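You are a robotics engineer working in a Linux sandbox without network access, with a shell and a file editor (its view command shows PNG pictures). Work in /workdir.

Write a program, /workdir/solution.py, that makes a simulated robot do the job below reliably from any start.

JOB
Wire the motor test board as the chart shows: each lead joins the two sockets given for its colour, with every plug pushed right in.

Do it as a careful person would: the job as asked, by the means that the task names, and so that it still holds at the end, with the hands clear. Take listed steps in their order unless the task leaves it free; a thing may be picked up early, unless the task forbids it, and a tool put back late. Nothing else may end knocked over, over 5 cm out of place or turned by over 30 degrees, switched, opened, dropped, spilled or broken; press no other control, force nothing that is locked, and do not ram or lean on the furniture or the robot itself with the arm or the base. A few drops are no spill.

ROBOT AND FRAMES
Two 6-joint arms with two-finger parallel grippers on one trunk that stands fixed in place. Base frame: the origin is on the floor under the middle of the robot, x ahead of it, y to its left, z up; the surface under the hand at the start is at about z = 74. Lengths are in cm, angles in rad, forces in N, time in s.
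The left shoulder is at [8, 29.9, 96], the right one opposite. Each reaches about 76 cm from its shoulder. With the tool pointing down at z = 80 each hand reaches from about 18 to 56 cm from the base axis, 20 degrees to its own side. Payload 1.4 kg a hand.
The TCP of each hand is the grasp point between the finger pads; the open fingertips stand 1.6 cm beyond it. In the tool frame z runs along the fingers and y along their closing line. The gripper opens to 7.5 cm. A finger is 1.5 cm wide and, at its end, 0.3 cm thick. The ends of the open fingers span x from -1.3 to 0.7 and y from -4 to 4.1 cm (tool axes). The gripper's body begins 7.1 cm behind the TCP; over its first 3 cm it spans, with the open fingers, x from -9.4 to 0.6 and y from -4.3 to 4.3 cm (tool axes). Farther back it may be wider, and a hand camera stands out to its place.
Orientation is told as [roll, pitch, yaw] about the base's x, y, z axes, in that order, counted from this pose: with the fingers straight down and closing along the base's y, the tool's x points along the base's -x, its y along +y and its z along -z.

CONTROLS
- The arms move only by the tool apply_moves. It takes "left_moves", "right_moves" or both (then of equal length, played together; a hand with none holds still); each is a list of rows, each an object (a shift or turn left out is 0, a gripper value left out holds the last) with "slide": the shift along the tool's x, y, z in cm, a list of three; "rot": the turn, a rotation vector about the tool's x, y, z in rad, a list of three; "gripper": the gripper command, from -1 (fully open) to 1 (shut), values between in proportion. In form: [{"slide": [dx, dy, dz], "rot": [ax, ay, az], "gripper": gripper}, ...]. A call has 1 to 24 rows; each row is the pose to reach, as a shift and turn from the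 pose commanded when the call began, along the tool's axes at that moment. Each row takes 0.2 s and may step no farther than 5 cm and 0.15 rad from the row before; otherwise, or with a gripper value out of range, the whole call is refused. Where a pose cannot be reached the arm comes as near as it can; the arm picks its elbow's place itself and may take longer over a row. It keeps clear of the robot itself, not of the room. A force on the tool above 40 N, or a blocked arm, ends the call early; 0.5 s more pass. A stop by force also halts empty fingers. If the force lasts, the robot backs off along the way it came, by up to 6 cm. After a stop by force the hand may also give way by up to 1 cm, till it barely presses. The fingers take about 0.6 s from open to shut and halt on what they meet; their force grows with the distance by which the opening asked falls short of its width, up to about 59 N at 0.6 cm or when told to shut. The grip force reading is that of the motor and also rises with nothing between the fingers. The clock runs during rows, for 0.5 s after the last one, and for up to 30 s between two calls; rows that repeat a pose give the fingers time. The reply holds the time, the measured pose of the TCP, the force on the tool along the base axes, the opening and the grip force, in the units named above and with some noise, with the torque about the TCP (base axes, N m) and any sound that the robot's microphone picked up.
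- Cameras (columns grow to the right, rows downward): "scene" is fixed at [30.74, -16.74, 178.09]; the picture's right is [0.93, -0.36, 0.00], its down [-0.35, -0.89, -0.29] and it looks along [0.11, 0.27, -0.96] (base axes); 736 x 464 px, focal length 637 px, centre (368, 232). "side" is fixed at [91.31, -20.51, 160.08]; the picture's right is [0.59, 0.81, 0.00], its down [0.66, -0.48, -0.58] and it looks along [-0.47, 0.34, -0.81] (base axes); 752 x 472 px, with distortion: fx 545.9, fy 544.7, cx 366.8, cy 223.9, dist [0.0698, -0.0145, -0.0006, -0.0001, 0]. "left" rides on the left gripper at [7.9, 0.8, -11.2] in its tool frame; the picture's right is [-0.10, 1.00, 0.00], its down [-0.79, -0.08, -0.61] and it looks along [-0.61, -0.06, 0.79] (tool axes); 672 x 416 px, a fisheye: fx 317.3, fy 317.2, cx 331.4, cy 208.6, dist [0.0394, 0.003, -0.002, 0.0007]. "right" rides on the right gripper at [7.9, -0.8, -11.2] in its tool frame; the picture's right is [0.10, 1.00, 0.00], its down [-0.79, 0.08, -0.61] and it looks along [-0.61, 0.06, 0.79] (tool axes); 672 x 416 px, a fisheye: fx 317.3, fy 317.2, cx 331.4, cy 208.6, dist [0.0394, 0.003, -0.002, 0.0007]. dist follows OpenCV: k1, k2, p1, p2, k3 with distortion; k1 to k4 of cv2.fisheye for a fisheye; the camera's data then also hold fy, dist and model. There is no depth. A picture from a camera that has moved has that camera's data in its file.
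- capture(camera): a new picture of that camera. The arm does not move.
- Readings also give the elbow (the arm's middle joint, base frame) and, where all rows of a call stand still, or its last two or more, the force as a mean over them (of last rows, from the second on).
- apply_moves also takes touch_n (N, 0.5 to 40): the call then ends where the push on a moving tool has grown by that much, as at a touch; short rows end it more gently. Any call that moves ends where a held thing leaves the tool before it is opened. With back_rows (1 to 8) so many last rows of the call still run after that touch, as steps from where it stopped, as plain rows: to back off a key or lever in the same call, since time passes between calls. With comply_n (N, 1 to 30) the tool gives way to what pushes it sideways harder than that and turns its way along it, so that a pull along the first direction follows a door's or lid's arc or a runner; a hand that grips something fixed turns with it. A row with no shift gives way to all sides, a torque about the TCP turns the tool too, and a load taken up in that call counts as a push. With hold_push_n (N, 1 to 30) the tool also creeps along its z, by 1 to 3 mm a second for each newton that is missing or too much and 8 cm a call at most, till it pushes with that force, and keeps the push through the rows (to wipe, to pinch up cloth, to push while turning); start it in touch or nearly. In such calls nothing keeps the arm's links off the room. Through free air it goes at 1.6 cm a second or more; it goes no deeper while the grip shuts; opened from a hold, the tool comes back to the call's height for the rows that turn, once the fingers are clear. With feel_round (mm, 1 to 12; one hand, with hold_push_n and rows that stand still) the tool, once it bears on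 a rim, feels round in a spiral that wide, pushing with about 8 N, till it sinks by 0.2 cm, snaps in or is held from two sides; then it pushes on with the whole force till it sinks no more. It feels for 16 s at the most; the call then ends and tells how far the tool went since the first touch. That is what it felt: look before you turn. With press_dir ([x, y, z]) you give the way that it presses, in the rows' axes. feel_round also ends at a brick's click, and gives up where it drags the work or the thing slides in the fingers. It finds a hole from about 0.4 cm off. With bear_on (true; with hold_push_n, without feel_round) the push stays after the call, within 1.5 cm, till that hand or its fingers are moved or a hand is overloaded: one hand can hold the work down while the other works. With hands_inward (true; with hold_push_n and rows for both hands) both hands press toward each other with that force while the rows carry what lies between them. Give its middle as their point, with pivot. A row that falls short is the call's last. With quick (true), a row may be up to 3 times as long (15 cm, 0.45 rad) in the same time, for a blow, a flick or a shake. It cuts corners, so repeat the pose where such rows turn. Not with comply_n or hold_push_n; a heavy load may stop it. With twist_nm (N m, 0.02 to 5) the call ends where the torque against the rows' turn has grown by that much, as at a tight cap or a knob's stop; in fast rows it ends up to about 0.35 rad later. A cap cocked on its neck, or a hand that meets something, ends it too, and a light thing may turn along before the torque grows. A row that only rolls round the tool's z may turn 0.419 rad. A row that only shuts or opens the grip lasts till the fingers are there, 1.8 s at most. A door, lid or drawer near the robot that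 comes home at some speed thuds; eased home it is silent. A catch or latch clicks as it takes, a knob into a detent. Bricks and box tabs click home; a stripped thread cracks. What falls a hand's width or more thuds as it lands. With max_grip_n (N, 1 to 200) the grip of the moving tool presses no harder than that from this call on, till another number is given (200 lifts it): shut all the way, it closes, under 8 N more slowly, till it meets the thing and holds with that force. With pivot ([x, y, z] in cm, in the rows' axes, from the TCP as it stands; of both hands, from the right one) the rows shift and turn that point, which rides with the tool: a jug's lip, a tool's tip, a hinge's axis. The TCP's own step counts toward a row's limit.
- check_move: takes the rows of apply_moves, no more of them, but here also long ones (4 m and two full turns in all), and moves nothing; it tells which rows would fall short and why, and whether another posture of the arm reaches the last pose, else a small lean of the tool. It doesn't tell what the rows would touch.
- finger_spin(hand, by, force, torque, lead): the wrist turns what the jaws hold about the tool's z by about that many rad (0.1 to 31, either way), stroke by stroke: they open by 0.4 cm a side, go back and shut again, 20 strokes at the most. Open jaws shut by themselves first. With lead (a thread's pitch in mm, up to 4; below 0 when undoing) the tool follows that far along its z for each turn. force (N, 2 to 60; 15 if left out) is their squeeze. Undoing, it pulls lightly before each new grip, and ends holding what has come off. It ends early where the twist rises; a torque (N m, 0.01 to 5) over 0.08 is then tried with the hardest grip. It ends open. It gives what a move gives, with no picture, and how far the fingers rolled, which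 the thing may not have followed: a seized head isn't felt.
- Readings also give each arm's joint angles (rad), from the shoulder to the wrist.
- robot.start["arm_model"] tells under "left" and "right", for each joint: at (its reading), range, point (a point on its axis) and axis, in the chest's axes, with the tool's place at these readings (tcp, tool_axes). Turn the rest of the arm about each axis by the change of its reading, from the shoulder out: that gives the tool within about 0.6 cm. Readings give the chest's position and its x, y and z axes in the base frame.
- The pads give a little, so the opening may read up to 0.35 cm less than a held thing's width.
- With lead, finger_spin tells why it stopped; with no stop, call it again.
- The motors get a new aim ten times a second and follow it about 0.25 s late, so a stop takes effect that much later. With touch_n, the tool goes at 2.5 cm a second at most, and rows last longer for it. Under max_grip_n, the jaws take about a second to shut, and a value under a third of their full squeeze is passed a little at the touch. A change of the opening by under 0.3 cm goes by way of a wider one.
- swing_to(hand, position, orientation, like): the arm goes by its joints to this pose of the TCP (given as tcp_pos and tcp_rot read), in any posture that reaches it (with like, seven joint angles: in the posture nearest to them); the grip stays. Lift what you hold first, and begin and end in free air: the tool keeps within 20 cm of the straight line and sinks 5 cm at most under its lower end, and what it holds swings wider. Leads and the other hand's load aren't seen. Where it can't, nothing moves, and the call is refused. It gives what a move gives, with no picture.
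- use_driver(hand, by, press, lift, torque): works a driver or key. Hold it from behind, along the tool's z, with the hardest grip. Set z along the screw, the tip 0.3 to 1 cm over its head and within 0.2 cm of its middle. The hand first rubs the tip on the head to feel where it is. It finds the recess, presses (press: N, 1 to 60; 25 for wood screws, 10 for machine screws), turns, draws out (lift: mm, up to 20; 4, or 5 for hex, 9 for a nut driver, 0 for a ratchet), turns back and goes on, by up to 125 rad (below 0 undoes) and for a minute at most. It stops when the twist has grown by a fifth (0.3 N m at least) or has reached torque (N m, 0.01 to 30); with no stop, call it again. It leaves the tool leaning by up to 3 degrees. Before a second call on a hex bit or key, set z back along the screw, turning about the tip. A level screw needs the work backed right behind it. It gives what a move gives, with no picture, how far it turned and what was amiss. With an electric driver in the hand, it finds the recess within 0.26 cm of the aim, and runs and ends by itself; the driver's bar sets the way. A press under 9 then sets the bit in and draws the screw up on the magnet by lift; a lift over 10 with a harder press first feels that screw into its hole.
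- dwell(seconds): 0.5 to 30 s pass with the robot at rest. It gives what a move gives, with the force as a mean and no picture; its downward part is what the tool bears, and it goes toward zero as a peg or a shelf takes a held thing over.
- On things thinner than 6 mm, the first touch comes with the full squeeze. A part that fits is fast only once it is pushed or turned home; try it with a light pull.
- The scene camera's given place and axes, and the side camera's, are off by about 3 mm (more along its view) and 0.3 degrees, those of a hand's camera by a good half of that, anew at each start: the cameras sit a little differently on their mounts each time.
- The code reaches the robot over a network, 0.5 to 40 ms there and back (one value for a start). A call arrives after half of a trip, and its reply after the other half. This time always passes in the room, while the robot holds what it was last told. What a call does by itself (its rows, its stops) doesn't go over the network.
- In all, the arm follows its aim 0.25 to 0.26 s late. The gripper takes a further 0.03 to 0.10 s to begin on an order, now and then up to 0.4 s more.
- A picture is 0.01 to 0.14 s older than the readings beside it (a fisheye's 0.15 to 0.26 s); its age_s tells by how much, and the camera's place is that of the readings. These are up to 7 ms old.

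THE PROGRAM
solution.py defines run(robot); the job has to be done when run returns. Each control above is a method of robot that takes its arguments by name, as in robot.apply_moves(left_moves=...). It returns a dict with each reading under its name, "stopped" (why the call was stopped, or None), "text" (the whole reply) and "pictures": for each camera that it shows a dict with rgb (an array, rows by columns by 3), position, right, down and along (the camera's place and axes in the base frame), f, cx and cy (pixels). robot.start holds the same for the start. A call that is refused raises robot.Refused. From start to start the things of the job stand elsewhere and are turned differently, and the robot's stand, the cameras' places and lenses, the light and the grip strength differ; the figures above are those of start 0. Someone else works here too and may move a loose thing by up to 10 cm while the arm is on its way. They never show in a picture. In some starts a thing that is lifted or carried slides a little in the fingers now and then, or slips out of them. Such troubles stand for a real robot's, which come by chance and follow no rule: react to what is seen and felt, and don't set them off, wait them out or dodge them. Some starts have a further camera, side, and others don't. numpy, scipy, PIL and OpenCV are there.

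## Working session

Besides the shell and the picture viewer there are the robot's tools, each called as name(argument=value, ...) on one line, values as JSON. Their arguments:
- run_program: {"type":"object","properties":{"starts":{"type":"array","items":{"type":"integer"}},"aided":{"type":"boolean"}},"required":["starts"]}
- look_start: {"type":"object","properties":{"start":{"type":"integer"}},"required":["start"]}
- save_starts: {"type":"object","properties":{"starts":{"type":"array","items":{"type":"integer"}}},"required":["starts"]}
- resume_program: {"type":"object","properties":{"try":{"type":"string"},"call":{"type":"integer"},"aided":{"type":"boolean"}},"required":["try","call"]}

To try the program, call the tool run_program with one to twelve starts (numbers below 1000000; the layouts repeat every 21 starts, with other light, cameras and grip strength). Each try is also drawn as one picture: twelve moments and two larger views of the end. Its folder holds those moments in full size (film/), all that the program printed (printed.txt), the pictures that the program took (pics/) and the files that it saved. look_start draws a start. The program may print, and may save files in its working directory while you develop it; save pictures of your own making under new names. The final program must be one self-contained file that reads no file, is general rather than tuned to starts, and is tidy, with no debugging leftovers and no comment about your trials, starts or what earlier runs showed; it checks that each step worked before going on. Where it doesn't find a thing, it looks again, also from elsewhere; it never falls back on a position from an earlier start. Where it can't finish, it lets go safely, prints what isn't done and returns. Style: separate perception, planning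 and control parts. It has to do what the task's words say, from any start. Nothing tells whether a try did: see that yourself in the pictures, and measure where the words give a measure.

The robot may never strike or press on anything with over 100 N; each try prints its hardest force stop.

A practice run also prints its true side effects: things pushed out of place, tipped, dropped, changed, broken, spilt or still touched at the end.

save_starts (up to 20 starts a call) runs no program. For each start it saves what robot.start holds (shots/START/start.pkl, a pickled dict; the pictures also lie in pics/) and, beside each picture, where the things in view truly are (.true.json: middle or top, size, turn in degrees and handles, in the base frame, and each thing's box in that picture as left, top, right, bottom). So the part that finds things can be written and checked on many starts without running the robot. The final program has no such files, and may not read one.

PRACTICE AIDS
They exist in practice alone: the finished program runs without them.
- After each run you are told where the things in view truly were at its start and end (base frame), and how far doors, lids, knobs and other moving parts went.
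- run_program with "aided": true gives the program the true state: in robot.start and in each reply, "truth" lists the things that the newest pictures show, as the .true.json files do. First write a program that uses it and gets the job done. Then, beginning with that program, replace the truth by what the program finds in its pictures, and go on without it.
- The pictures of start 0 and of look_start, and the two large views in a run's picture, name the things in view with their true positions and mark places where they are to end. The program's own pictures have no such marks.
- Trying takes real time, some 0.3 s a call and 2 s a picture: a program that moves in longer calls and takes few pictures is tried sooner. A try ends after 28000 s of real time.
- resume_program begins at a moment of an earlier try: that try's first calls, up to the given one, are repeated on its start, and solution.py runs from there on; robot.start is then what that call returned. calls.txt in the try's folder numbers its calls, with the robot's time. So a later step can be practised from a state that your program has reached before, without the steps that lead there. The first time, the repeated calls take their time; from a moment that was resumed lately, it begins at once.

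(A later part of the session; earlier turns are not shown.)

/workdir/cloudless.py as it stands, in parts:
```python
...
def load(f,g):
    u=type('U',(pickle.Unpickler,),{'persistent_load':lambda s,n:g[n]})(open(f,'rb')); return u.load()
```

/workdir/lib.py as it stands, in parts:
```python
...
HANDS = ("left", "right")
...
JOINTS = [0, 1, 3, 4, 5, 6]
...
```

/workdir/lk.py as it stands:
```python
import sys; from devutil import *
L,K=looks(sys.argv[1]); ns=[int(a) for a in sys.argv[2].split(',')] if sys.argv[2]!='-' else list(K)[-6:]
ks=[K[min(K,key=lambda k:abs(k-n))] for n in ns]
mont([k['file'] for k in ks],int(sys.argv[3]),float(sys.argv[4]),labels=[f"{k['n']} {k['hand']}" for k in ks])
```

View /workdir/runs/019_start0/film.png

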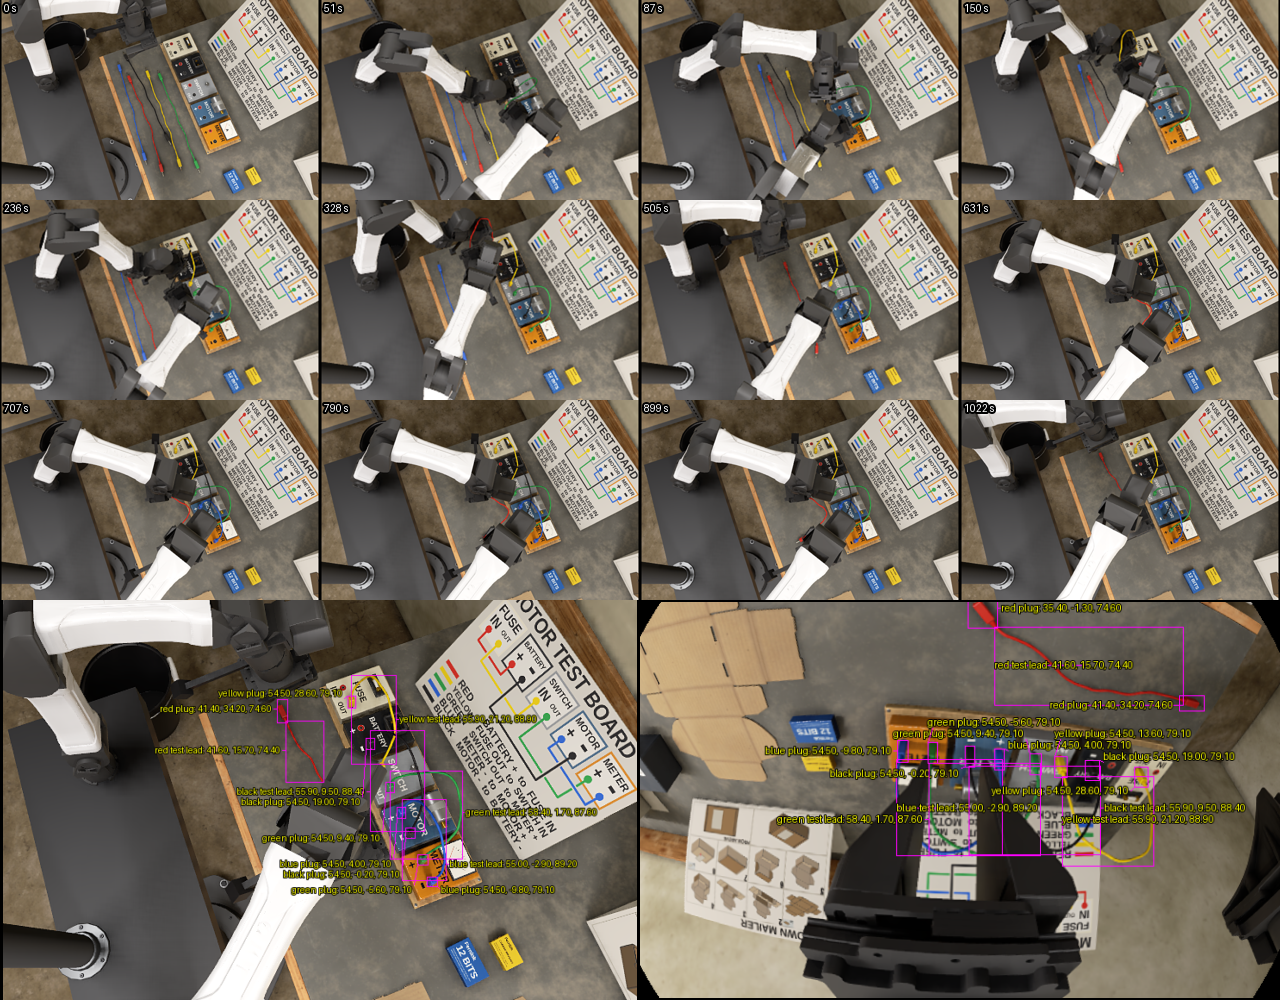

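```bash
cd /workdir; grep -v ' push \| tip \| found \|None \[.stops so far' runs/019_start0/notes.txt | sed 's/np.float64//g; s/\(\.[0-9][0-9]\)[0-9]*/\1/g' | cut -c1-230 | awk '/^\[328 /{f=1} f' | head -120
```

```text
[328 t450 r1132] inhand right s=0.4 parts=[0.71 0.4 ] dtip=[-0.21 -0.11 -0.44] tip=[ 2.53 -0.11  2.41] pitch=28.9 tilt=1.1 truth=(array([ 0.08, -0.31,  0.34]), 1)
[330 t452 r1140] look right n=9 d=[-0.18  0.22  0.14] a=[ 0.   -0.03  0.06]
[333 t455 r1148] look right NOFIX
[345 t468 r1180] look left NOFIX
[346 t468 r1183] inhand right s=0.4 parts=[0.71 0.4 ] dtip=[ 0.04 -0.   -0.06] tip=[ 2.57 -0.11  2.35] pitch=28.31 tilt=0.83 truth=(array([ 0.08, -0.32,  0.35]), 1)
[348 t471 r1191] look right n=10 d=[-0.33  0.23  0.18] a=[-0.07  0.01 -0.24]
[351 t473 r1198] look right n=8 d=[ 0.36  0.   -0.07] a=[ 0.15 -0.1   0.64]
[354 t475 r1204] look right NOFIX
[370 t499 r1258] look right NOFIX
[370 t499 r1258] SEAT 9 blue s=0.47 d=[0.   0.25 0.05] truth=([54.5, -9.8, 79.1], 0)
[370 t499 r1258] checkpoint
[376 t507 r1275] next picks={'left': 'red', 'right': 'red'}
[378 t513 r1283] close red [41.7 28.9 74.6]h88 s0.90 e[ 0.  -0.2  0. ]
[380 t516 r1286] grasp grasp=Grasp(lean=(0.52), swing=(0.0), heel=(0.0), narrow=False, high=False) error=[-0.05 -0.01 -0.01  0.    0.   -0.  ]
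[381 t517 r1288] held opening=1.08 centre=[0.03 0.03 1.32] axis=[ 0.86 -0.    0.5 ]
[384 t522 r1304] look right n=9 d=[ 0.1  -0.08  0.01] a=[-0.34 -0.11 -0.45]
[384 t522 r1304] close red [40.8 -7.5 74.6]h-126 s0.77 e[ 0.1 -0.4 -0.2]
[386 t525 r1311] grasp grasp=Grasp(lean=(0.52), swing=(0.52), heel=(0.13), narrow=False, high=False) error=[-0.02  0.   -0.07 -0.    0.    0.01]
[387 t526 r1315] held opening=1.12 centre=[-0.12  0.37  1.31] axis=[0.78 0.5  0.38]
[391 t532 r1341] look right n=8 d=[ 0.25 -0.34 -0.14] a=[-0.41 -0.24 -0.16]
[391 t532 r1341] inhand left s=0.43 parts=[0.43 0.68] dtip=[ 0.11 -0.06 -0.08] tip=[ 2.82 -0.06  2.81] pitch=29.71 tilt=0.61 truth=(array([ 0.14, -0.22, -0.04]), 1)
[410 t554 r1418] look left n=8 d=[ 0.06 -0.07 -0.05] a=[-0.16 -0.5  -0.13]
[410 t554 r1418] SEAT 0 red s=0.46 d=[ 0.   -0.    0.01] truth=([54.5, 32.8, 79.1], 0)
[413 t560 r1443] inhand right s=0.54 parts=[0.6  0.54] dtip=[ 0.48 -0.08  0.47] tip=[ 3.15 -0.08  3.14] pitch=30.03 tilt=7.3 truth=(array([ 0.01, -0.29, -0.08]), 7)
[415 t563 r1456] look right NOFIX
   ! 419 apply_moves stopped in row 3 (right hand): the arm was blocked; the commanded pose is now the measured one ['stops so far: 2, the hardest at 77 N', 'stopped in row 3 (right hand): the arm was blocked; the commanded pose i
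[420 t570 r1477] TROUBLE what=a move ended early (stopped in row 3 (right hand): the arm was blocked; the commanded pose is now the measured one)
[420 t570 r1477] checkpoint
[424 t576 r1499] look left n=7 d=[-0.28 -0.02  0.19] a=[ 0.26 -0.05  0.66]
[428 t581 r1514] held opening=1.09 centre=[0.15 0.11 1.28] axis=[0.87 0.   0.49]
   ! 431 apply_moves None ['heard: pop', 'stops so far: 2, the hardest at 77 N']
[443 t602 r1577] next picks={'left': 'red', 'right': 'red'}
[445 t608 r1584] look left n=8 d=[ 0.03 -0.07 -0.07] a=[-0.03  0.46  0.18]
[445 t608 r1584] close red [41.2 30.  74.7]h97 s0.38 e[ 0.  -0.3  0.1]
[449 t613 r1589] grasp grasp=Grasp(lean=(0.52), swing=(0.0), heel=(0.0), narrow=False, high=False) error=[-0.07  0.07 -0.05  0.01 -0.   -0.01]
[450 t614 r1591] held opening=1.1 centre=[0.08 0.08 1.24] axis=[ 0.86 -0.01  0.51]
[453 t619 r1605] close red [40.9 -3.9 74.6]h-125 s0.85 e[ 0.1 -0.3  0. ]
[455 t622 r1613] close red [41.  -2.  74.8]h-126 s0.84 e[-0.1 -0.5  0.2]
[455 t622 r1614] TROUBLE what=the right hand has no room to take the red plug
[455 t622 r1614] checkpoint
[468 t645 r1664] next picks={'left': 'red'}
[470 t653 r1673] look left NOFIX
[470 t653 r1673] close red [41.5 33.8 74.7]h95 s0.85 e[-0.1 -0.1  0.1]
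[472 t655 r1677] look left NOFIX
[472 t655 r1677] close red [41.5 33.7 74.7]h95 s0.91 e[-0.1 -0.2  0.1]
[477 t662 r1683] grasp grasp=Grasp(lean=(0.52), swing=(0.0), heel=(0.0), narrow=False, high=False) error=[-0.05  0.08  0.01  0.   -0.   -0.01]
[478 t663 r1685] held opening=1.07 centre=[0.01 0.12 1.28] axis=[ 0.86 -0.01  0.5 ]
[486 t679 r1716] checkpoint
[492 t685 r1730] next picks={'left': 'red'}
[494 t693 r1737] look left n=7 d=[ 0.04 -0.14 -0.08] a=[-0.05  0.22  0.08]
[494 t693 r1737] close red [41.5 33.5 74.7]h93 s0.88 e[ 0.  -0.2  0.1]
[498 t698 r1741] grasp grasp=Grasp(lean=(0.52), swing=(0.0), heel=(0.0), narrow=False, high=False) error=[-0.07  0.08 -0.02  0.01 -0.01 -0.01]
[499 t699 r1742] held opening=1.12 centre=[ 0.04 -0.06  1.27] axis=[ 0.86 -0.    0.5 ]
[507 t715 r1771] checkpoint
[513 t722 r1784] next picks={'left': 'red', 'right': 'red'}
[515 t728 r1789] look left n=7 d=[ 0.06 -0.15 -0.08] a=[-0.1   0.24  0.01]
[515 t728 r1789] close red [41.5 33.8 74.6]h92 s0.88 e[ 0.1 -0.3  0. ]
[519 t733 r1793] grasp grasp=Grasp(lean=(0.52), swing=(0.0), heel=(0.0), narrow=False, high=False) error=[ 0.03  0.08  0.01  0.   -0.01 -0.01]
[520 t734 r1795] held opening=1.12 centre=[ 0.09 -0.01  1.27] axis=[ 0.87 -0.01  0.5 ]
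[523 t740 r1809] close red [39.8 -0.4 74.7]h-124 s0.90 e[ 0.  -0.5  0.1]
[523 t740 r1810] TROUBLE what=the right hand has no room to take the red plug
[523 t740 r1810] checkpoint
[536 t763 r1848] next picks={'left': 'red'}
[538 t772 r1853] look left NOFIX
[538 t772 r1854] close red [41.4 34.  74.6]h95 s0.83 e[ 0.1 -0.1  0. ]
[540 t774 r1857] look left NOFIX
[540 t774 r1857] close red [41.2 33.8 74.7]h95 s0.90 e[-0.  -0.3  0.1]
[544 t780 r1860] grasp grasp=Grasp(lean=(0.52), swing=(0.0), heel=(0.0), narrow=False, high=False) error=[-0.08  0.06 -0.02  0.01 -0.   -0.  ]
[545 t781 r1861] held opening=1.13 centre=[-0.02  0.25  1.23] axis=[ 0.86 -0.01  0.5 ]
[553 t797 r1884] checkpoint
[559 t804 r1897] next picks={'left': 'red'}
[561 t812 r1903] look left n=7 d=[ 0.05 -0.14 -0.06] a=[-0.13  0.23 -0.02]
[561 t812 r1903] close red [41.6 33.6 74.6]h92 s0.86 e[ 0.  -0.3  0. ]
[565 t816 r1905] grasp grasp=Grasp(lean=(0.52), swing=(0.0), heel=(0.0), narrow=False, high=False) error=[ 0.02  0.09  0.07  0.01 -0.01 -0.01]
[566 t818 r1906] held opening=1.11 centre=[-0.02 -0.02  1.29] axis=[ 0.86 -0.    0.5 ]
[574 t833 r1929] checkpoint
[580 t840 r1942] next picks={'left': 'red'}
[582 t849 r1947] look left n=7 d=[ 0.05 -0.15 -0.05] a=[-0.12  0.11 -0.02]
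[582 t849 r1947] close red [41.5 33.9 74.6]h92 s0.87 e[ 0.  -0.3  0. ]
[586 t853 r1950] grasp grasp=Grasp(lean=(0.52), swing=(0.0), heel=(0.0), narrow=False, high=False) error=[ 0.03  0.07 -0.01  0.01 -0.01 -0.01]
[587 t854 r1951] held opening=1.13 centre=[ 0.05 -0.03  1.35] axis=[ 0.86 -0.01  0.51]
[595 t870 r1974] checkpoint
[601 t877 r1988] next picks={'left': 'red'}
[603 t886 r1993] look left n=7 d=[ 0.04 -0.1  -0.06] a=[-0.1   0.15 -0.05]
[603 t886 r1993] close red [41.6 33.9 74.7]h91 s0.87 e[ 0.1 -0.3  0.1]
[606 t889 r1995] grasp grasp=Grasp(lean=(0.52), swing=(0.0), heel=(0.0), narrow=False, high=False) error=[ 0.04  0.07  0.14  0.01 -0.01 -0.  ]
[607 t890 r1996] held opening=1.1 centre=[-0.11 -0.03  1.36] axis=[ 0.86 -0.    0.51]
[615 t906 r2020] checkpoint
[621 t913 r2033] next picks={'left': 'red'}
[623 t922 r2039] look left n=7 d=[ 0.03 -0.09 -0.04] a=[-0.12  0.19 -0.05]
[623 t922 r2039] close red [41.7 34.1 74.6]h91 s0.87 e[ 0.1 -0.2  0. ]
[627 t926 r2041] grasp grasp=Grasp(lean=(0.52), swing=(0.0), heel=(0.0), narrow=False, high=False) error=[ 0.12  0.05 -0.03  0.   -0.01 -0.  ]
[628 t927 r2042] held opening=1.12 centre=[ 0.11 -0.12  1.26] axis=[ 0.86 -0.01  0.5 ]
[636 t943 r2067] checkpoint
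[642 t950 r2082] next picks={'left': 'red'}
[644 t959 r2087] look left n=7 d=[ 0.03 -0.05 -0.05] a=[-0.08  0.08  0.05]
[644 t959 r2088] close red [41.3 34.  74.6]h92 s0.87 e[ 0.  -0.3  0. ]
[648 t963 r2090] grasp grasp=Grasp(lean=(0.52), swing=(0.0), heel=(0.0), narrow=False, high=False) error=[-0.07  0.11 -0.08  0.   -0.01 -0.01]
[649 t964 r2091] held opening=1.09 centre=[-0.01  0.07  1.19] axis=[ 0.86 -0.01  0.51]
[657 t980 r2116] checkpoint
[663 t987 r2131] next picks={'left': 'red'}
[665 t996 r2137] look left n=7 d=[ 0.04 -0.07 -0.02] a=[-0.12  0.12 -0.02]
[665 t996 r2137] close red [41.3 33.9 74.6]h92 s0.88 e[ 0.  -0.3  0. ]
[669 t1000 r2140] grasp grasp=Grasp(lean=(0.52), swing=(0.0), heel=(0.0), narrow=False, high=False) error=[-0.02  0.05  0.04  0.01 -0.   -0.01]
[670 t1001 r2141] held opening=1.12 centre=[0.03 0.06 1.31] axis=[ 0.86 -0.02  0.51]
[681 t1022 r2174] end
```

```bash
cd /workdir; grep ' push \| tip ' runs/019_start0/notes.txt | sed 's/truth=//; s/heard=//' | cut -c1-170 | head -48
```

```text
[33 t45 r98] tip 5 est=[ 0.09 -0.03  0.71] ([54.5, 9.4, 81.5], 0)
[35 t47 r103] tip 5 est=[-0.01  0.06  0.08] ([54.4, 9.5, 80.9], 0)
[36 t48 r106] push F=[-1.2 -0.2  1.4] felt=[-0.9  0.2  1.4] tip=[ 0.13  0.01 -0.32] rot=[-0.3 -0.2 -0.2]  ([54.5, 9.4, 80.4], 0)
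[37 t50 r109] push F=[-3.4  1.3  3.6] felt=[-2.2  0.4  3.6] tip=[ 0.11 -0.11 -0.61] rot=[-0.3 -0.2 -0.3]  ([54.5, 9.4, 80.2], 0)
[38 t51 r113] push F=[ 1.4 -0.3  3. ] felt=[ 1.1 -0.3  3. ] tip=[ 0.11 -0.24 -0.79] rot=[-0.1 -0.  -0.3]  ([54.5, 9.4, 79.9], 1)
[39 t52 r116] push F=[0.  0.1 4.5] felt=[-0.2  0.5  4.5] tip=[ 0.12 -0.22 -0.99] rot=[-0.1 -0.1  0. ]  ([54.5, 9.4, 79.7], 1)
[40 t54 r119] push F=[ 0.2 -0.6  5.6] felt=[ 0.5 -0.3  5.6] tip=[ 0.2  -0.21 -1.04] rot=[-0.2 -0.4 -0. ]  ([54.5, 9.4, 79.6], 0)
[41 t55 r121] push F=[-2.7  1.1  8.4] felt=[-1.7  0.8  8.4] tip=[ 0.22 -0.12 -1.14] rot=[ 0.3 -0.3  0.2]  ([54.5, 9.4, 79.6], 0)
[42 t56 r124] push F=[ 0.6 -0.9  8.5] felt=[ 0.9 -0.4  8.5] tip=[ 0.27 -0.11 -1.52] rot=[ 0.2 -0.  -0.1] snap ([54.5, 9.4, 79.2], 1)
[43 t57 r127] push F=[-4.  -0.  12.9] felt=[-2.4 -0.8 12.9] tip=[ 0.31 -0.12 -1.64] rot=[ 0.1  0.  -0.1] snap ([54.5, 9.4, 79.1], 1)
[45 t60 r133] push F=[-0.6  0.3  2.4] felt=[-0.7  0.3  2.4] tip=[ 0.08 -0.14 -1.64] rot=[0.3 0.5 0.1] snap ([54.5, 9.4, 79.1], 1)
[56 t74 r170] tip 8 est=[-0.04 -0.04  0.76] ([54.6, -5.7, 81.5], 1)
[57 t76 r173] tip 8 est=[0.06 0.05 0.15] ([54.7, -5.6, 80.9], 1)
[58 t77 r175] push F=[-2.5 -0.5  4.4] felt=[-3.3 -0.3  4.4] tip=[ 0.11 -0.   -0.23] rot=[ 0.1 -0.4 -0.2]  ([54.7, -5.6, 80.6], 1)
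[59 t82 r185] push F=[1.  1.1 0.5] felt=[-0.   0.6  0.5] tip=[-0.04  0.12 -0.54] rot=[0.  0.2 0.2]  ([54.6, -5.6, 80.2], 2)
[60 t83 r188] push F=[-0.2  0.1  1.8] felt=[-1.  -0.6  1.8] tip=[-0.1   0.06 -0.71] rot=[ 0.  -0.   0.1]  ([54.6, -5.6, 80.0], 1)
[61 t85 r190] push F=[-0.6 -0.2  3. ] felt=[-0.7  0.1  3. ] tip=[-0.1   0.17 -0.92] rot=[ 0.1 -0.1  0.2]  ([54.6, -5.6, 79.9], 1)
[62 t86 r193] push F=[-2.2 -1.3  5.3] felt=[-1.7 -0.3  5.3] tip=[-0.01  0.09 -1.07] rot=[-0.2  0.1  0.1]  ([54.6, -5.6, 79.7], 2)
[63 t87 r196] push F=[0.7 0.4 6.4] felt=[0.  0.3 6.4] tip=[-0.07  0.32 -1.06] rot=[ 0.4 -0.5  0.1]  ([54.6, -5.6, 79.7], 1)
[64 t88 r198] push F=[-0.3 -0.8  7.6] felt=[-0.3  0.2  7.6] tip=[-0.03  0.33 -1.14] rot=[ 0.4 -0.3  0.2]  ([54.6, -5.6, 79.6], 1)
[65 t90 r201] push F=[0.2 0.1 8.9] felt=[0.6 0.2 8.9] tip=[-0.02  0.36 -1.37] rot=[ 0.2 -0.4 -0.1]  ([54.6, -5.6, 79.4], 2)
[66 t91 r203] push F=[-0.2 -0.2  9.9] felt=[ 0.5 -0.2  9.9] tip=[-0.03  0.28 -1.65] rot=[-0.1 -0.1 -0.2] snap ([54.6, -5.6, 79.1], 2)
[67 t92 r205] push F=[-2.1 -0.1 13.5] felt=[-0.6  0.3 13.5] tip=[ 0.1   0.17 -1.67] rot=[ 0.1 -0.1 -0.3] snap ([54.6, -5.6, 79.1], 2)
[70 t97 r212] push F=[-3.4 -1.4  2.7] felt=[-2.7 -1.2  2.7] tip=[-0.16  0.01 -1.68] rot=[-1.1 -0.  -0.7] snap ([54.5, -5.6, 79.1], 2)
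[99 t140 r300] tip 1 est=[-0.06  0.06  0.64] ([54.4, 28.7, 81.3], 0)
[101 t142 r305] tip 1 est=[0.04 0.03 0.18] ([54.5, 28.7, 80.8], 0)
[102 t143 r310] push F=[-0.9 -0.5  1.7] felt=[-1.6 -0.2  1.7] tip=[ 0.05 -0.03 -0.32] rot=[-0.1 -0.1 -0.2]  ([54.5, 28.6, 80.3], 0)
[103 t144 r314] push F=[-2.7 -0.5  4.8] felt=[-2.6 -0.4  4.8] tip=[ 0.11 -0.03 -0.46] rot=[-0.4 -0.2 -0.3]  ([54.5, 28.6, 80.1], 1)
[104 t146 r318] push F=[ 1.1 -0.4  3.4] felt=[ 1.6 -0.4  3.4] tip=[ 0.2  -0.22 -0.62] rot=[-0.5 -0.4 -0.3]  ([54.5, 28.6, 79.9], 1)
[105 t147 r321] push F=[-1.4  0.4  5.7] felt=[-0.8 -0.2  5.7] tip=[ 0.18 -0.26 -0.85] rot=[-0.4 -0.2 -0.3]  ([54.5, 28.6, 79.7], 1)
[106 t148 r325] push F=[-1.   0.3  7.4] felt=[0.2 0.6 7.4] tip=[ 0.3  -0.18 -0.85] rot=[ 0.2 -0.7  0.1]  ([54.5, 28.6, 79.6], 0)
[107 t150 r328] push F=[-0.6 -0.3  7.9] felt=[0.4 0.2 7.9] tip=[ 0.28 -0.1  -1.09] rot=[ 0.3 -0.2  0.2]  ([54.5, 28.6, 79.4], 1)
[108 t151 r332] push F=[ 1.1 -0.2  8. ] felt=[1.  0.1 8. ] tip=[ 0.25  0.   -1.32] rot=[ 0.2 -0.1  0.3] snap ([54.5, 28.6, 79.1], 1)
[109 t152 r336] push F=[-7.2  0.2 16.2] felt=[-5.4  0.6 16.2] tip=[ 0.33 -0.04 -1.4 ] rot=[ 0.3 -0.2  0.3] snap ([54.5, 28.6, 79.1], 1)
[112 t157 r350] push F=[-4.8 -0.3  2.8] felt=[-2.7 -0.4  2.8] tip=[ 0.05 -0.09 -1.54] rot=[0.2 0.6 0.1] snap ([54.5, 28.6, 79.1], 1)
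[124 t173 r397] tip 4 est=[-0.03  0.05  0.69] ([54.5, 13.7, 81.4], 2)
[128 t177 r404] tip 4 est=[-0.01  0.06  0.37] ([54.7, 13.5, 81.1], 2)
[129 t179 r407] push F=[-0.1  0.6  1. ] felt=[-0.6  0.2  1. ] tip=[ 0.02 -0.09 -0.18] rot=[ 0.  -0.  -0.1]  ([54.6, 13.5, 80.6], 2)
[130 t180 r410] push F=[-2.8 -3.7  1.8] felt=[-1.9 -1.2  1.8] tip=[-0.1   0.05 -0.53] rot=[-0.3  0.3  0.2]  ([54.6, 13.6, 80.3], 3)
[131 t181 r412] push F=[1.5 1.7 2.4] felt=[1.5 2.1 2.4] tip=[-0.02  0.36 -0.6 ] rot=[ 0.6 -0.2  0.4]  ([54.6, 13.6, 80.1], 2)
[132 t182 r414] push F=[-1.9 -4.3  3.2] felt=[-1.  -1.8  3.2] tip=[-0.19  0.15 -0.89] rot=[-0.5  0.3  0.1]  ([54.6, 13.6, 80.0], 3)
[133 t184 r416] push F=[-0.4 -1.2  4.2] felt=[ 0.3 -0.4  4.2] tip=[-0.03  0.1  -1.05] rot=[-0.1 -0.   0.1]  ([54.6, 13.6, 79.8], 3)
[134 t185 r418] push F=[0.8 1.9 5.9] felt=[0.3 1.3 5.9] tip=[ 0.01  0.26 -1.09] rot=[ 0.4 -0.4 -0.2]  ([54.6, 13.6, 79.7], 2)
[135 t186 r420] push F=[-2.8 -3.   7.8] felt=[-1.1 -1.   7.8] tip=[-0.06  0.21 -1.21] rot=[-0.3 -0.1 -0.1]  ([54.6, 13.6, 79.7], 3)
[136 t187 r422] push F=[1.3 2.3 9.4] felt=[1.2 1.6 9.4] tip=[ 0.1   0.34 -1.27] rot=[ 0.6 -0.8 -0.2]  ([54.6, 13.6, 79.5], 2)
[137 t188 r425] push F=[-2.5 -2.5 10.2] felt=[-0.3 -1.3 10.2] tip=[ 0.06  0.09 -1.44] rot=[-0.2 -0.1 -0.3]  ([54.6, 13.6, 79.5], 3)
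[138 t190 r429] push F=[ 0.   1.6 10.5] felt=[ 1.4  2.  10.5] tip=[ 0.12  0.25 -1.82] rot=[ 0.6 -0.3  0. ] snap ([54.6, 13.6, 79.1], 2)
[139 t191 r431] push F=[-2.8 -1.6 14.5] felt=[-0.4  0.2 14.5] tip=[ 0.2   0.23 -1.78] rot=[-0.  -0.1 -0.1] snap ([54.6, 13.6, 79.1], 3)
```

```bash
cd /workdir; python3 lk.py 019_start0 233,234,257,260,261,268,413,415 2 1.0; grep '^\[41[3-9] \|^\[420' runs/019_start0/notes.txt | cut -c1-200; sed -n '258,266p' runs/019_start0/calls.txt | cut -c1-200
```

```text
[413 t560 r1443] inhand right s=0.54 parts=[0.6  0.54] dtip=[ 0.48 -0.08  0.47] tip=[ 3.15 -0.08  3.14] pitch=30.03 tilt=7.3 truth=(array([ 0.01, -0.29, -0.08]), 7)
[415 t563 r1456] look right NOFIX
[420 t570 r1477] TROUBLE what=a move ended early (stopped in row 3 (right hand): the arm was blocked; the commanded pose is now the measured one)
[420 t570 r1477] checkpoint
258 353.5 s apply_moves
259 354.6 s apply_moves
260 354.6 s capture
261 355.0 s capture
262 360.5 s apply_moves
263 361.3 s swing_to
264 362.0 s swing_to
265 363.6 s apply_moves
266 363.6 s capture
```

View /workdir/v/a.png

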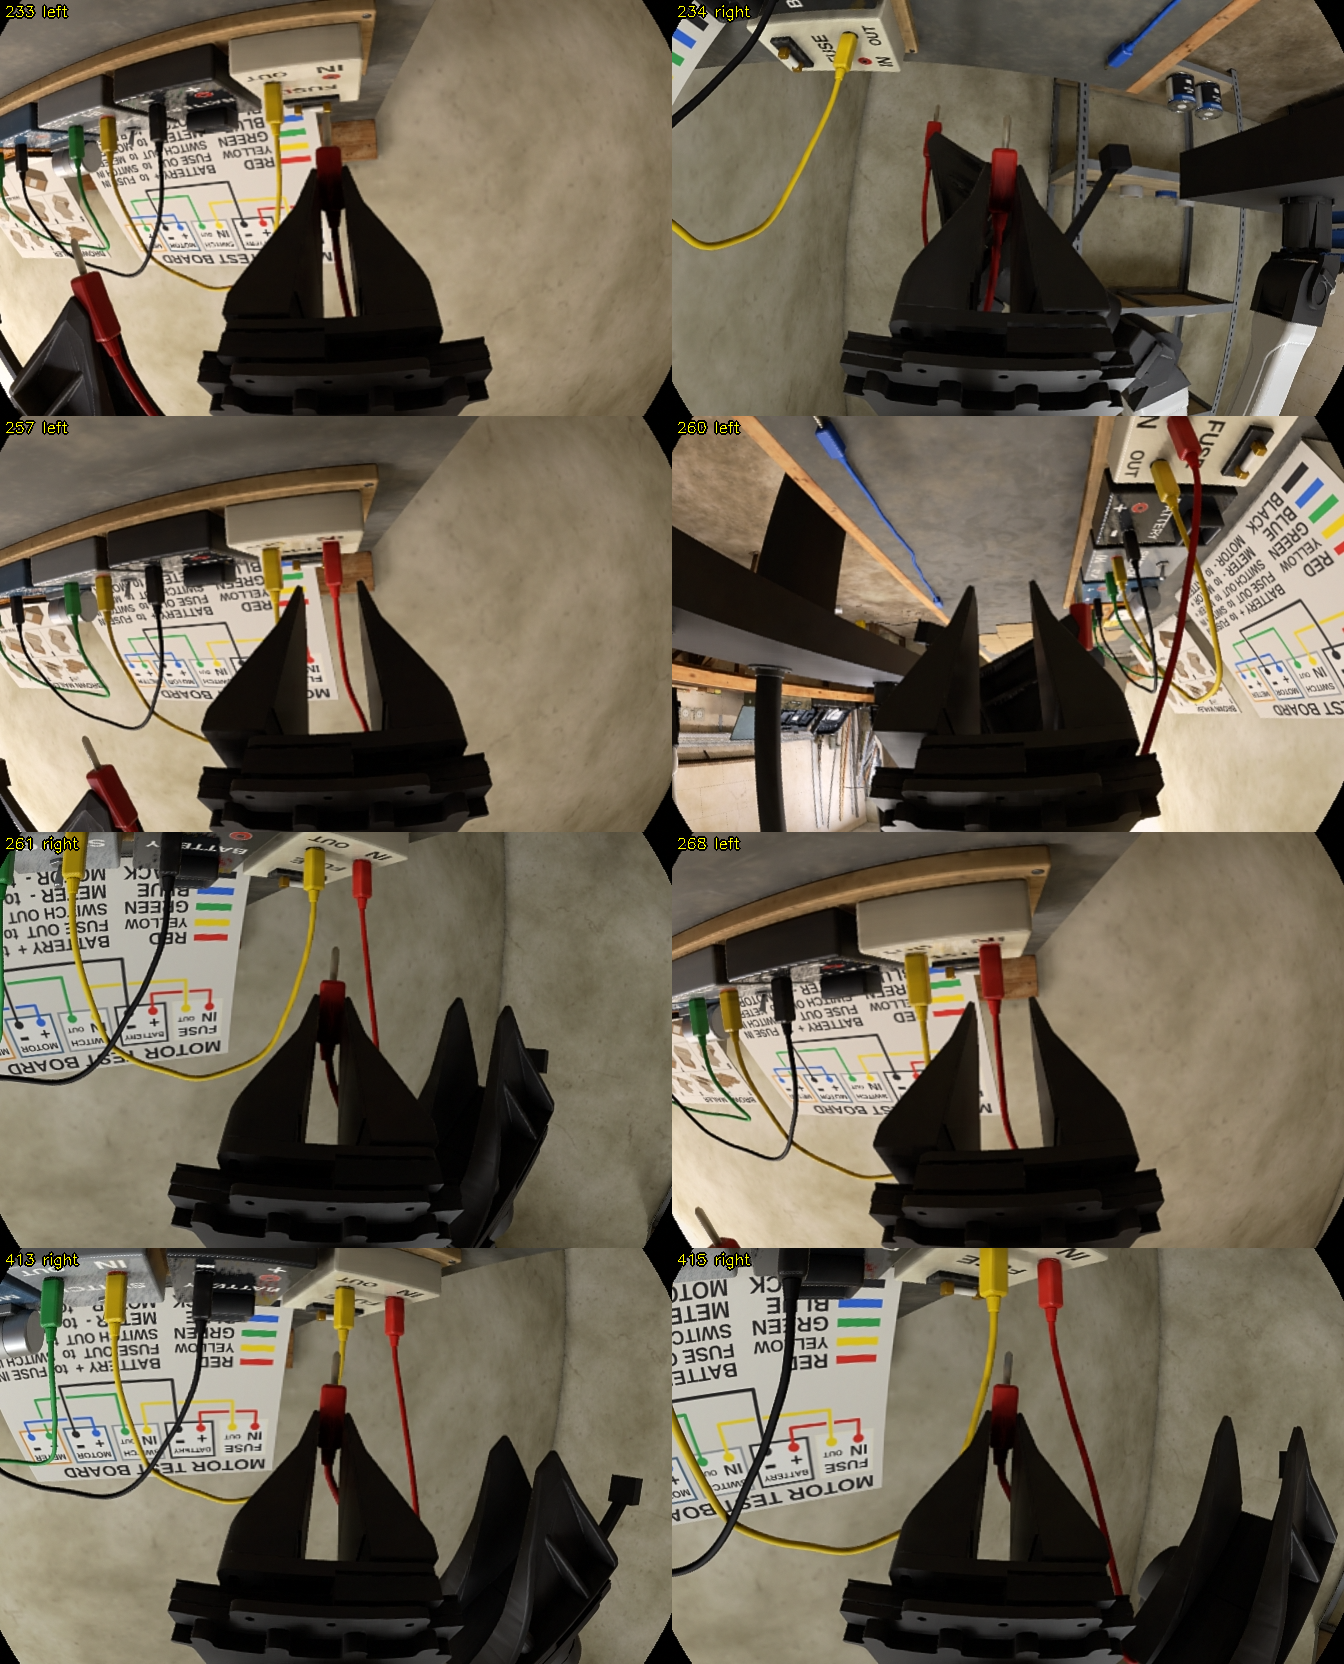

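```bash
cd /workdir; cat > calls.py <<'EOF'
import sys; from devutil import *
L=pickle.load(open(glob.glob(f'/workdir/runs/{sys.argv[1]}*')[0]+'/log.pkl','rb'))
np.set_printoptions(precision=2,suppress=True,linewidth=220)
for rng in sys.argv[2:]:
    a,b=map(int,rng.split('-'))
    for e in L:
        if e[0]=='call' and a<=e[1]<=b and e[2]!='capture':
            r=e[4]; print(e[1],e[2],{k:len(v) for k,v in e[3].items() if 'moves' in k},r.get('heard',''))
            for h in HANDS: print('   ',h[0],np.array(r[h+'_tcp_pos']),np.degrees(r[h+'_tcp_rot']).round(),'F',np.array(r[h+'_force']),'q',np.array(r[h+'_joint angles'])[JOINTS],'o',r[h+'_opening'])
EOF
python3 calls.py 019 256-265 411-420; python3 - <<'EOF'
import pickle
d=pickle.load(open('/workdir/shots/0/start.pkl','rb')); print(d['arm_model']['right'])
EOF
```

```text
256 apply_moves {'left_moves': 6} 
    l [46.62 32.84 81.52] [ -3. -58.   5.] F [-1.2 -0.6 -0.1] q [-0.1   0.37  2.55 -0.79  1.49 -0.01] o 2.51
    r [42.21 21.91 90.9 ] [ -5. -50.  98.] F [-0.4 -0.8 -0.3] q [ 0.86  1.07  0.66  0.68  1.03 -0.59] o 1.09
258 apply_moves {'left_moves': 24, 'right_moves': 24} 
    l [43.18 32.18 89.28] [ -5. -38. -87.] F [  3.4  -1.5 -11.8] q [-0.23  0.58  1.47  1.33  0.94 -1.86] o 2.55
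    r [46.01 24.92 89.63] [  4. -66.  31.] F [-3.8 -0.6  6.2] q [ 1.01  1.    1.07 -0.05  1.92  0.2 ] o 1.09
259 apply_moves {'left_moves': 3, 'right_moves': 3} 
    l [43.2  32.18 89.27] [ -5. -38. -87.] F [  2.7  -1.9 -11.4] q [-0.23  0.58  1.47  1.33  0.94 -1.86] o 2.55
    r [46.11 25.09 89.59] [  9. -67.  24.] F [-2.4  0.7  6.9] q [ 1.02  1.01  1.07 -0.09  1.97  0.24] o 1.09
262 apply_moves {'left_moves': 20, 'right_moves': 20} 
    l [45.1  31.32 84.11] [ -3. -54.  -2.] F [-1.9 -1.2 -1.5] q [-0.09  0.2   2.54 -0.54  1.41 -0.07] o 2.49
    r [43.35 22.7  91.58] [-11. -52. 101.] F [3.2 3.7 1.5] q [ 0.86  1.07  0.67  0.6   1.05 -0.6 ] o 1.09
263 swing_to {} 
    l [45.08 31.24 84.06] [ -3. -54.  -2.] F [ 1.1  0.5 -1.1] q [-0.09  0.2   2.54 -0.54  1.41 -0.07] o 2.49
    r [43.31 22.71 91.55] [-10. -52. 101.] F [0.7 1.3 0.2] q [ 0.86  1.07  0.67  0.6   1.05 -0.6 ] o 1.09
264 swing_to {} 
    l [45.07 31.23 84.06] [ -3. -54.  -2.] F [ 0.  -0.3  0. ] q [-0.09  0.2   2.54 -0.54  1.41 -0.07] o 2.49
    r [43.37 22.74 91.52] [-11. -52. 102.] F [1.7 2.6 0.4] q [ 0.86  1.07  0.67  0.6   1.05 -0.6 ] o 1.09
265 apply_moves {'left_moves': 4, 'right_moves': 4} 
    l [45.98 32.31 84.78] [ -4. -56.   2.] F [ 0.2 -2.5 -3.4] q [-0.1   0.2   2.53 -0.57  1.45 -0.03] o 2.49
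    r [42.79 22.81 91.73] [ -8. -52. 101.] F [-1.8  0.3  2. ] q [ 0.86  1.08  0.65  0.63  1.02 -0.59] o 1.09
411 apply_moves {'left_moves': 22, 'right_moves': 22} 
    l [41.2  32.02 88.11] [ -6. -45. -76.] F [ 4.  -1.5 -9.9] q [-0.3   0.49  1.7   1.16  0.79 -1.75] o 2.5
    r [45.7  24.6  88.12] [  7. -68.  15.] F [-1.6  1.7  4.5] q [ 1.07  1.07  1.01 -0.04  2.19  0.34] o 1.12
414 apply_moves {'right_moves': 6} 
    l [42.25 32.36 87.83] [ -3. -45. -77.] F [ 10.5  -4.5 -12.8] q [-0.3   0.49  1.7   1.1   0.8  -1.73] o 2.59
    r [51.71 26.64 88.37] [ 11. -67.  26.] F [-13.2   2.   11.8] q [0.94 1.31 0.55 0.12 1.83 0.19] o 1.12
416 apply_moves {'right_moves': 5} 
    l [42.48 32.84 87.28] [ -3. -43. -76.] F [ 15.7  -5.1 -19.1] q [-0.3   0.5   1.7   1.08  0.83 -1.7 ] o 2.62
    r [53.19 26.19 86.25] [ 11. -67.  24.] F [-17.5   6.   19. ] q [0.92 1.4  0.45 0.13 1.84 0.19] o 1.12
417 apply_moves {'right_moves': 4} 
    l [42.47 32.78 87.22] [ -3. -43. -76.] F [ 15.4 -10.1 -20.9] q [-0.29  0.5   1.7   1.07  0.83 -1.7 ] o 2.62
    r [52.97 24.24 85.81] [ 21. -71.  17.] F [-16.2  11.3  20.2] q [ 0.89  1.2   0.95 -0.26  1.77  0.19] o 1.12
418 apply_moves {'right_moves': 4} 
    l [42.3  32.64 87.11] [ -4. -42. -76.] F [ 16.7 -13.  -21.2] q [-0.29  0.5   1.7   1.08  0.84 -1.7 ] o 2.62
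    r [52.74 23.06 84.87] [ 29. -73.  11.] F [-16.7  14.5  21.7] q [ 0.87  1.16  1.13 -0.46  1.71  0.18] o 1.12
419 apply_moves {'right_moves': 3} 
    l [42.55 33.04 86.55] [ -4. -40. -76.] F [ 2.7 -2.8 -4. ] q [-0.28  0.51  1.7   1.05  0.88 -1.67] o 2.54
    r [52.32 23.73 87.13] [ 58. -78. -12.] F [-3.7 -0.5  4.1] q [ 0.85  1.13  1.22 -0.67  1.6   0.19] o 1.12
420 swing_to {} 
    l [42.28 32.74 86.73] [ -4. -41. -76.] F [ 1.3 -0.8 -1.2] q [-0.28  0.51  1.7   1.07  0.86 -1.69] o 2.48
    r [52.06 24.14 87.69] [ 63. -78. -16.] F [ 0.7  2.7 -0.7] q [ 0.86  1.13  1.22 -0.68  1.59  0.19] o 1.12
{'at': [-0.35203, 0.10751, 0.0, 1.81375, 1.21911, 1.58022, -0.35029], 'range': [[-2.58309, 3.01942], [-1.53589, 2.05949], [0.0, 0.0], [0.03491, 3.05433], [-1.53589, 1.53589], [0.03491, 3.10669], [-2.05949, 2.05949]], 'point': [[6.0, -30.0, -4.09], [7.88, -30.69, 0.0], [7.88, -30.69, 0.0], [10.54, -31.66, 26.25], [34.07, -40.31, 23.47], [37.79, -41.68, 16.08], [34.07, -40.35, 12.54]], 'axis': [[0.0, 0.0, 1.0], [0.3449, 0.9386, 0.0], [0.0, 0.0, 0.0], [0.3449, 0.9386, 0.0], [0.3449, 0.9386, 0.0], [-0.9386, 0.3449, -0.0012], [-0.0021, -0.0092, -1.0]], 'slides': [False, False, False, False, False, False, False], 'tcp': [29.64, -40.46, -0.55], 'tool_axes': [[-1.0, 0.0019, 0.0021], [0.0019, 1.0, -0.0093], [-0.0021, -0.0092, -1.0]]}
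```

```bash
cd /workdir; python3 lk.py 019_start0 286,384,443,455,468,492 2 1.0; python3 calls.py 019 277-282; ls runs/019_start0/film runs/019_start0/*.pkl
```

```text
277 apply_moves {'left_moves': 19, 'right_moves': 19} 
    l [40.25 29.57 79.76] [ -1.  -1. -88.] F [-0.7 -0.6  0.9] q [ 0.13  0.52  1.94  0.7   1.55 -1.4 ] o 1.09
    r [40.57 -6.68 80.57] [ -2. -14.  92.] F [ 0.7  1.8 -0.4] q [ 0.61  0.65  1.66  0.68  1.39 -0.98] o 1.09
278 apply_moves {'left_moves': 5, 'right_moves': 5} 
    l [40.28 29.45 77.33] [ -1.  -1. -88.] F [ 0.4 -1.8  1.4] q [ 0.13  0.58  1.96  0.63  1.54 -1.4 ] o 1.09
    r [40.62 -6.76 78.23] [ -2. -14.  92.] F [0.8 0.7 0.3] q [ 0.6   0.69  1.69  0.6   1.38 -0.99] o 1.09
279 apply_moves {'left_moves': 3, 'right_moves': 3} 
    l [40.24 29.59 77.37] [ -1.  -1. -88.] F [-0.2  0.4 -0.3] q [ 0.13  0.58  1.96  0.63  1.55 -1.4 ] o 2.48
    r [40.55 -6.92 78.16] [ -2. -14.  92.] F [-0.7 -0.5 -0.1] q [ 0.6   0.7   1.68  0.61  1.39 -0.98] o 2.5
280 apply_moves {'left_moves': 3, 'right_moves': 3} 
    l [40.11 29.35 83.12] [ -2.  -1. -88.] F [-0.1  0.4 -1.7] q [ 0.14  0.45  1.89  0.83  1.55 -1.39] o 2.48
    r [40.46 -6.92 83.94] [ -2. -13.  92.] F [ 1.   0.4 -0.3] q [ 0.61  0.59  1.6   0.79  1.39 -0.98] o 2.5
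281 apply_moves {'left_moves': 16, 'right_moves': 16} 
    l [32.   26.51 96.27] [0. 9. 2.] F [ 1.1 -0.5  0.4] q [0.1  0.27 1.62 1.41 1.55 0.13] o 2.48
    r [31.73 -3.19 93.16] [1. 6. 2.] F [1.  0.7 0.4] q [0.7  0.61 1.25 1.36 1.5  0.66] o 2.5
runs/019_start0/ck_144.pkl
runs/019_start0/ck_213.pkl
runs/019_start0/ck_261.pkl
runs/019_start0/ck_264.pkl
runs/019_start0/ck_370.pkl
runs/019_start0/ck_420.pkl
runs/019_start0/ck_455.pkl
runs/019_start0/ck_486.pkl
runs/019_start0/ck_5.pkl
runs/019_start0/ck_507.pkl
runs/019_start0/ck_523.pkl
runs/019_start0/ck_553.pkl
runs/019_start0/ck_574.pkl
runs/019_start0/ck_595.pkl
runs/019_start0/ck_615.pkl
runs/019_start0/ck_636.pkl
runs/019_start0/ck_657.pkl
runs/019_start0/ck_73.pkl
runs/019_start0/log.pkl

runs/019_start0/film:
00_0s.png
01_51s.png
02_87s.png
03_150s.png
04_236s.png
05_328s.png
06_505s.png
07_631s.png
08_707s.png
09_790s.png
10_899s.png
11_1022s.png
```

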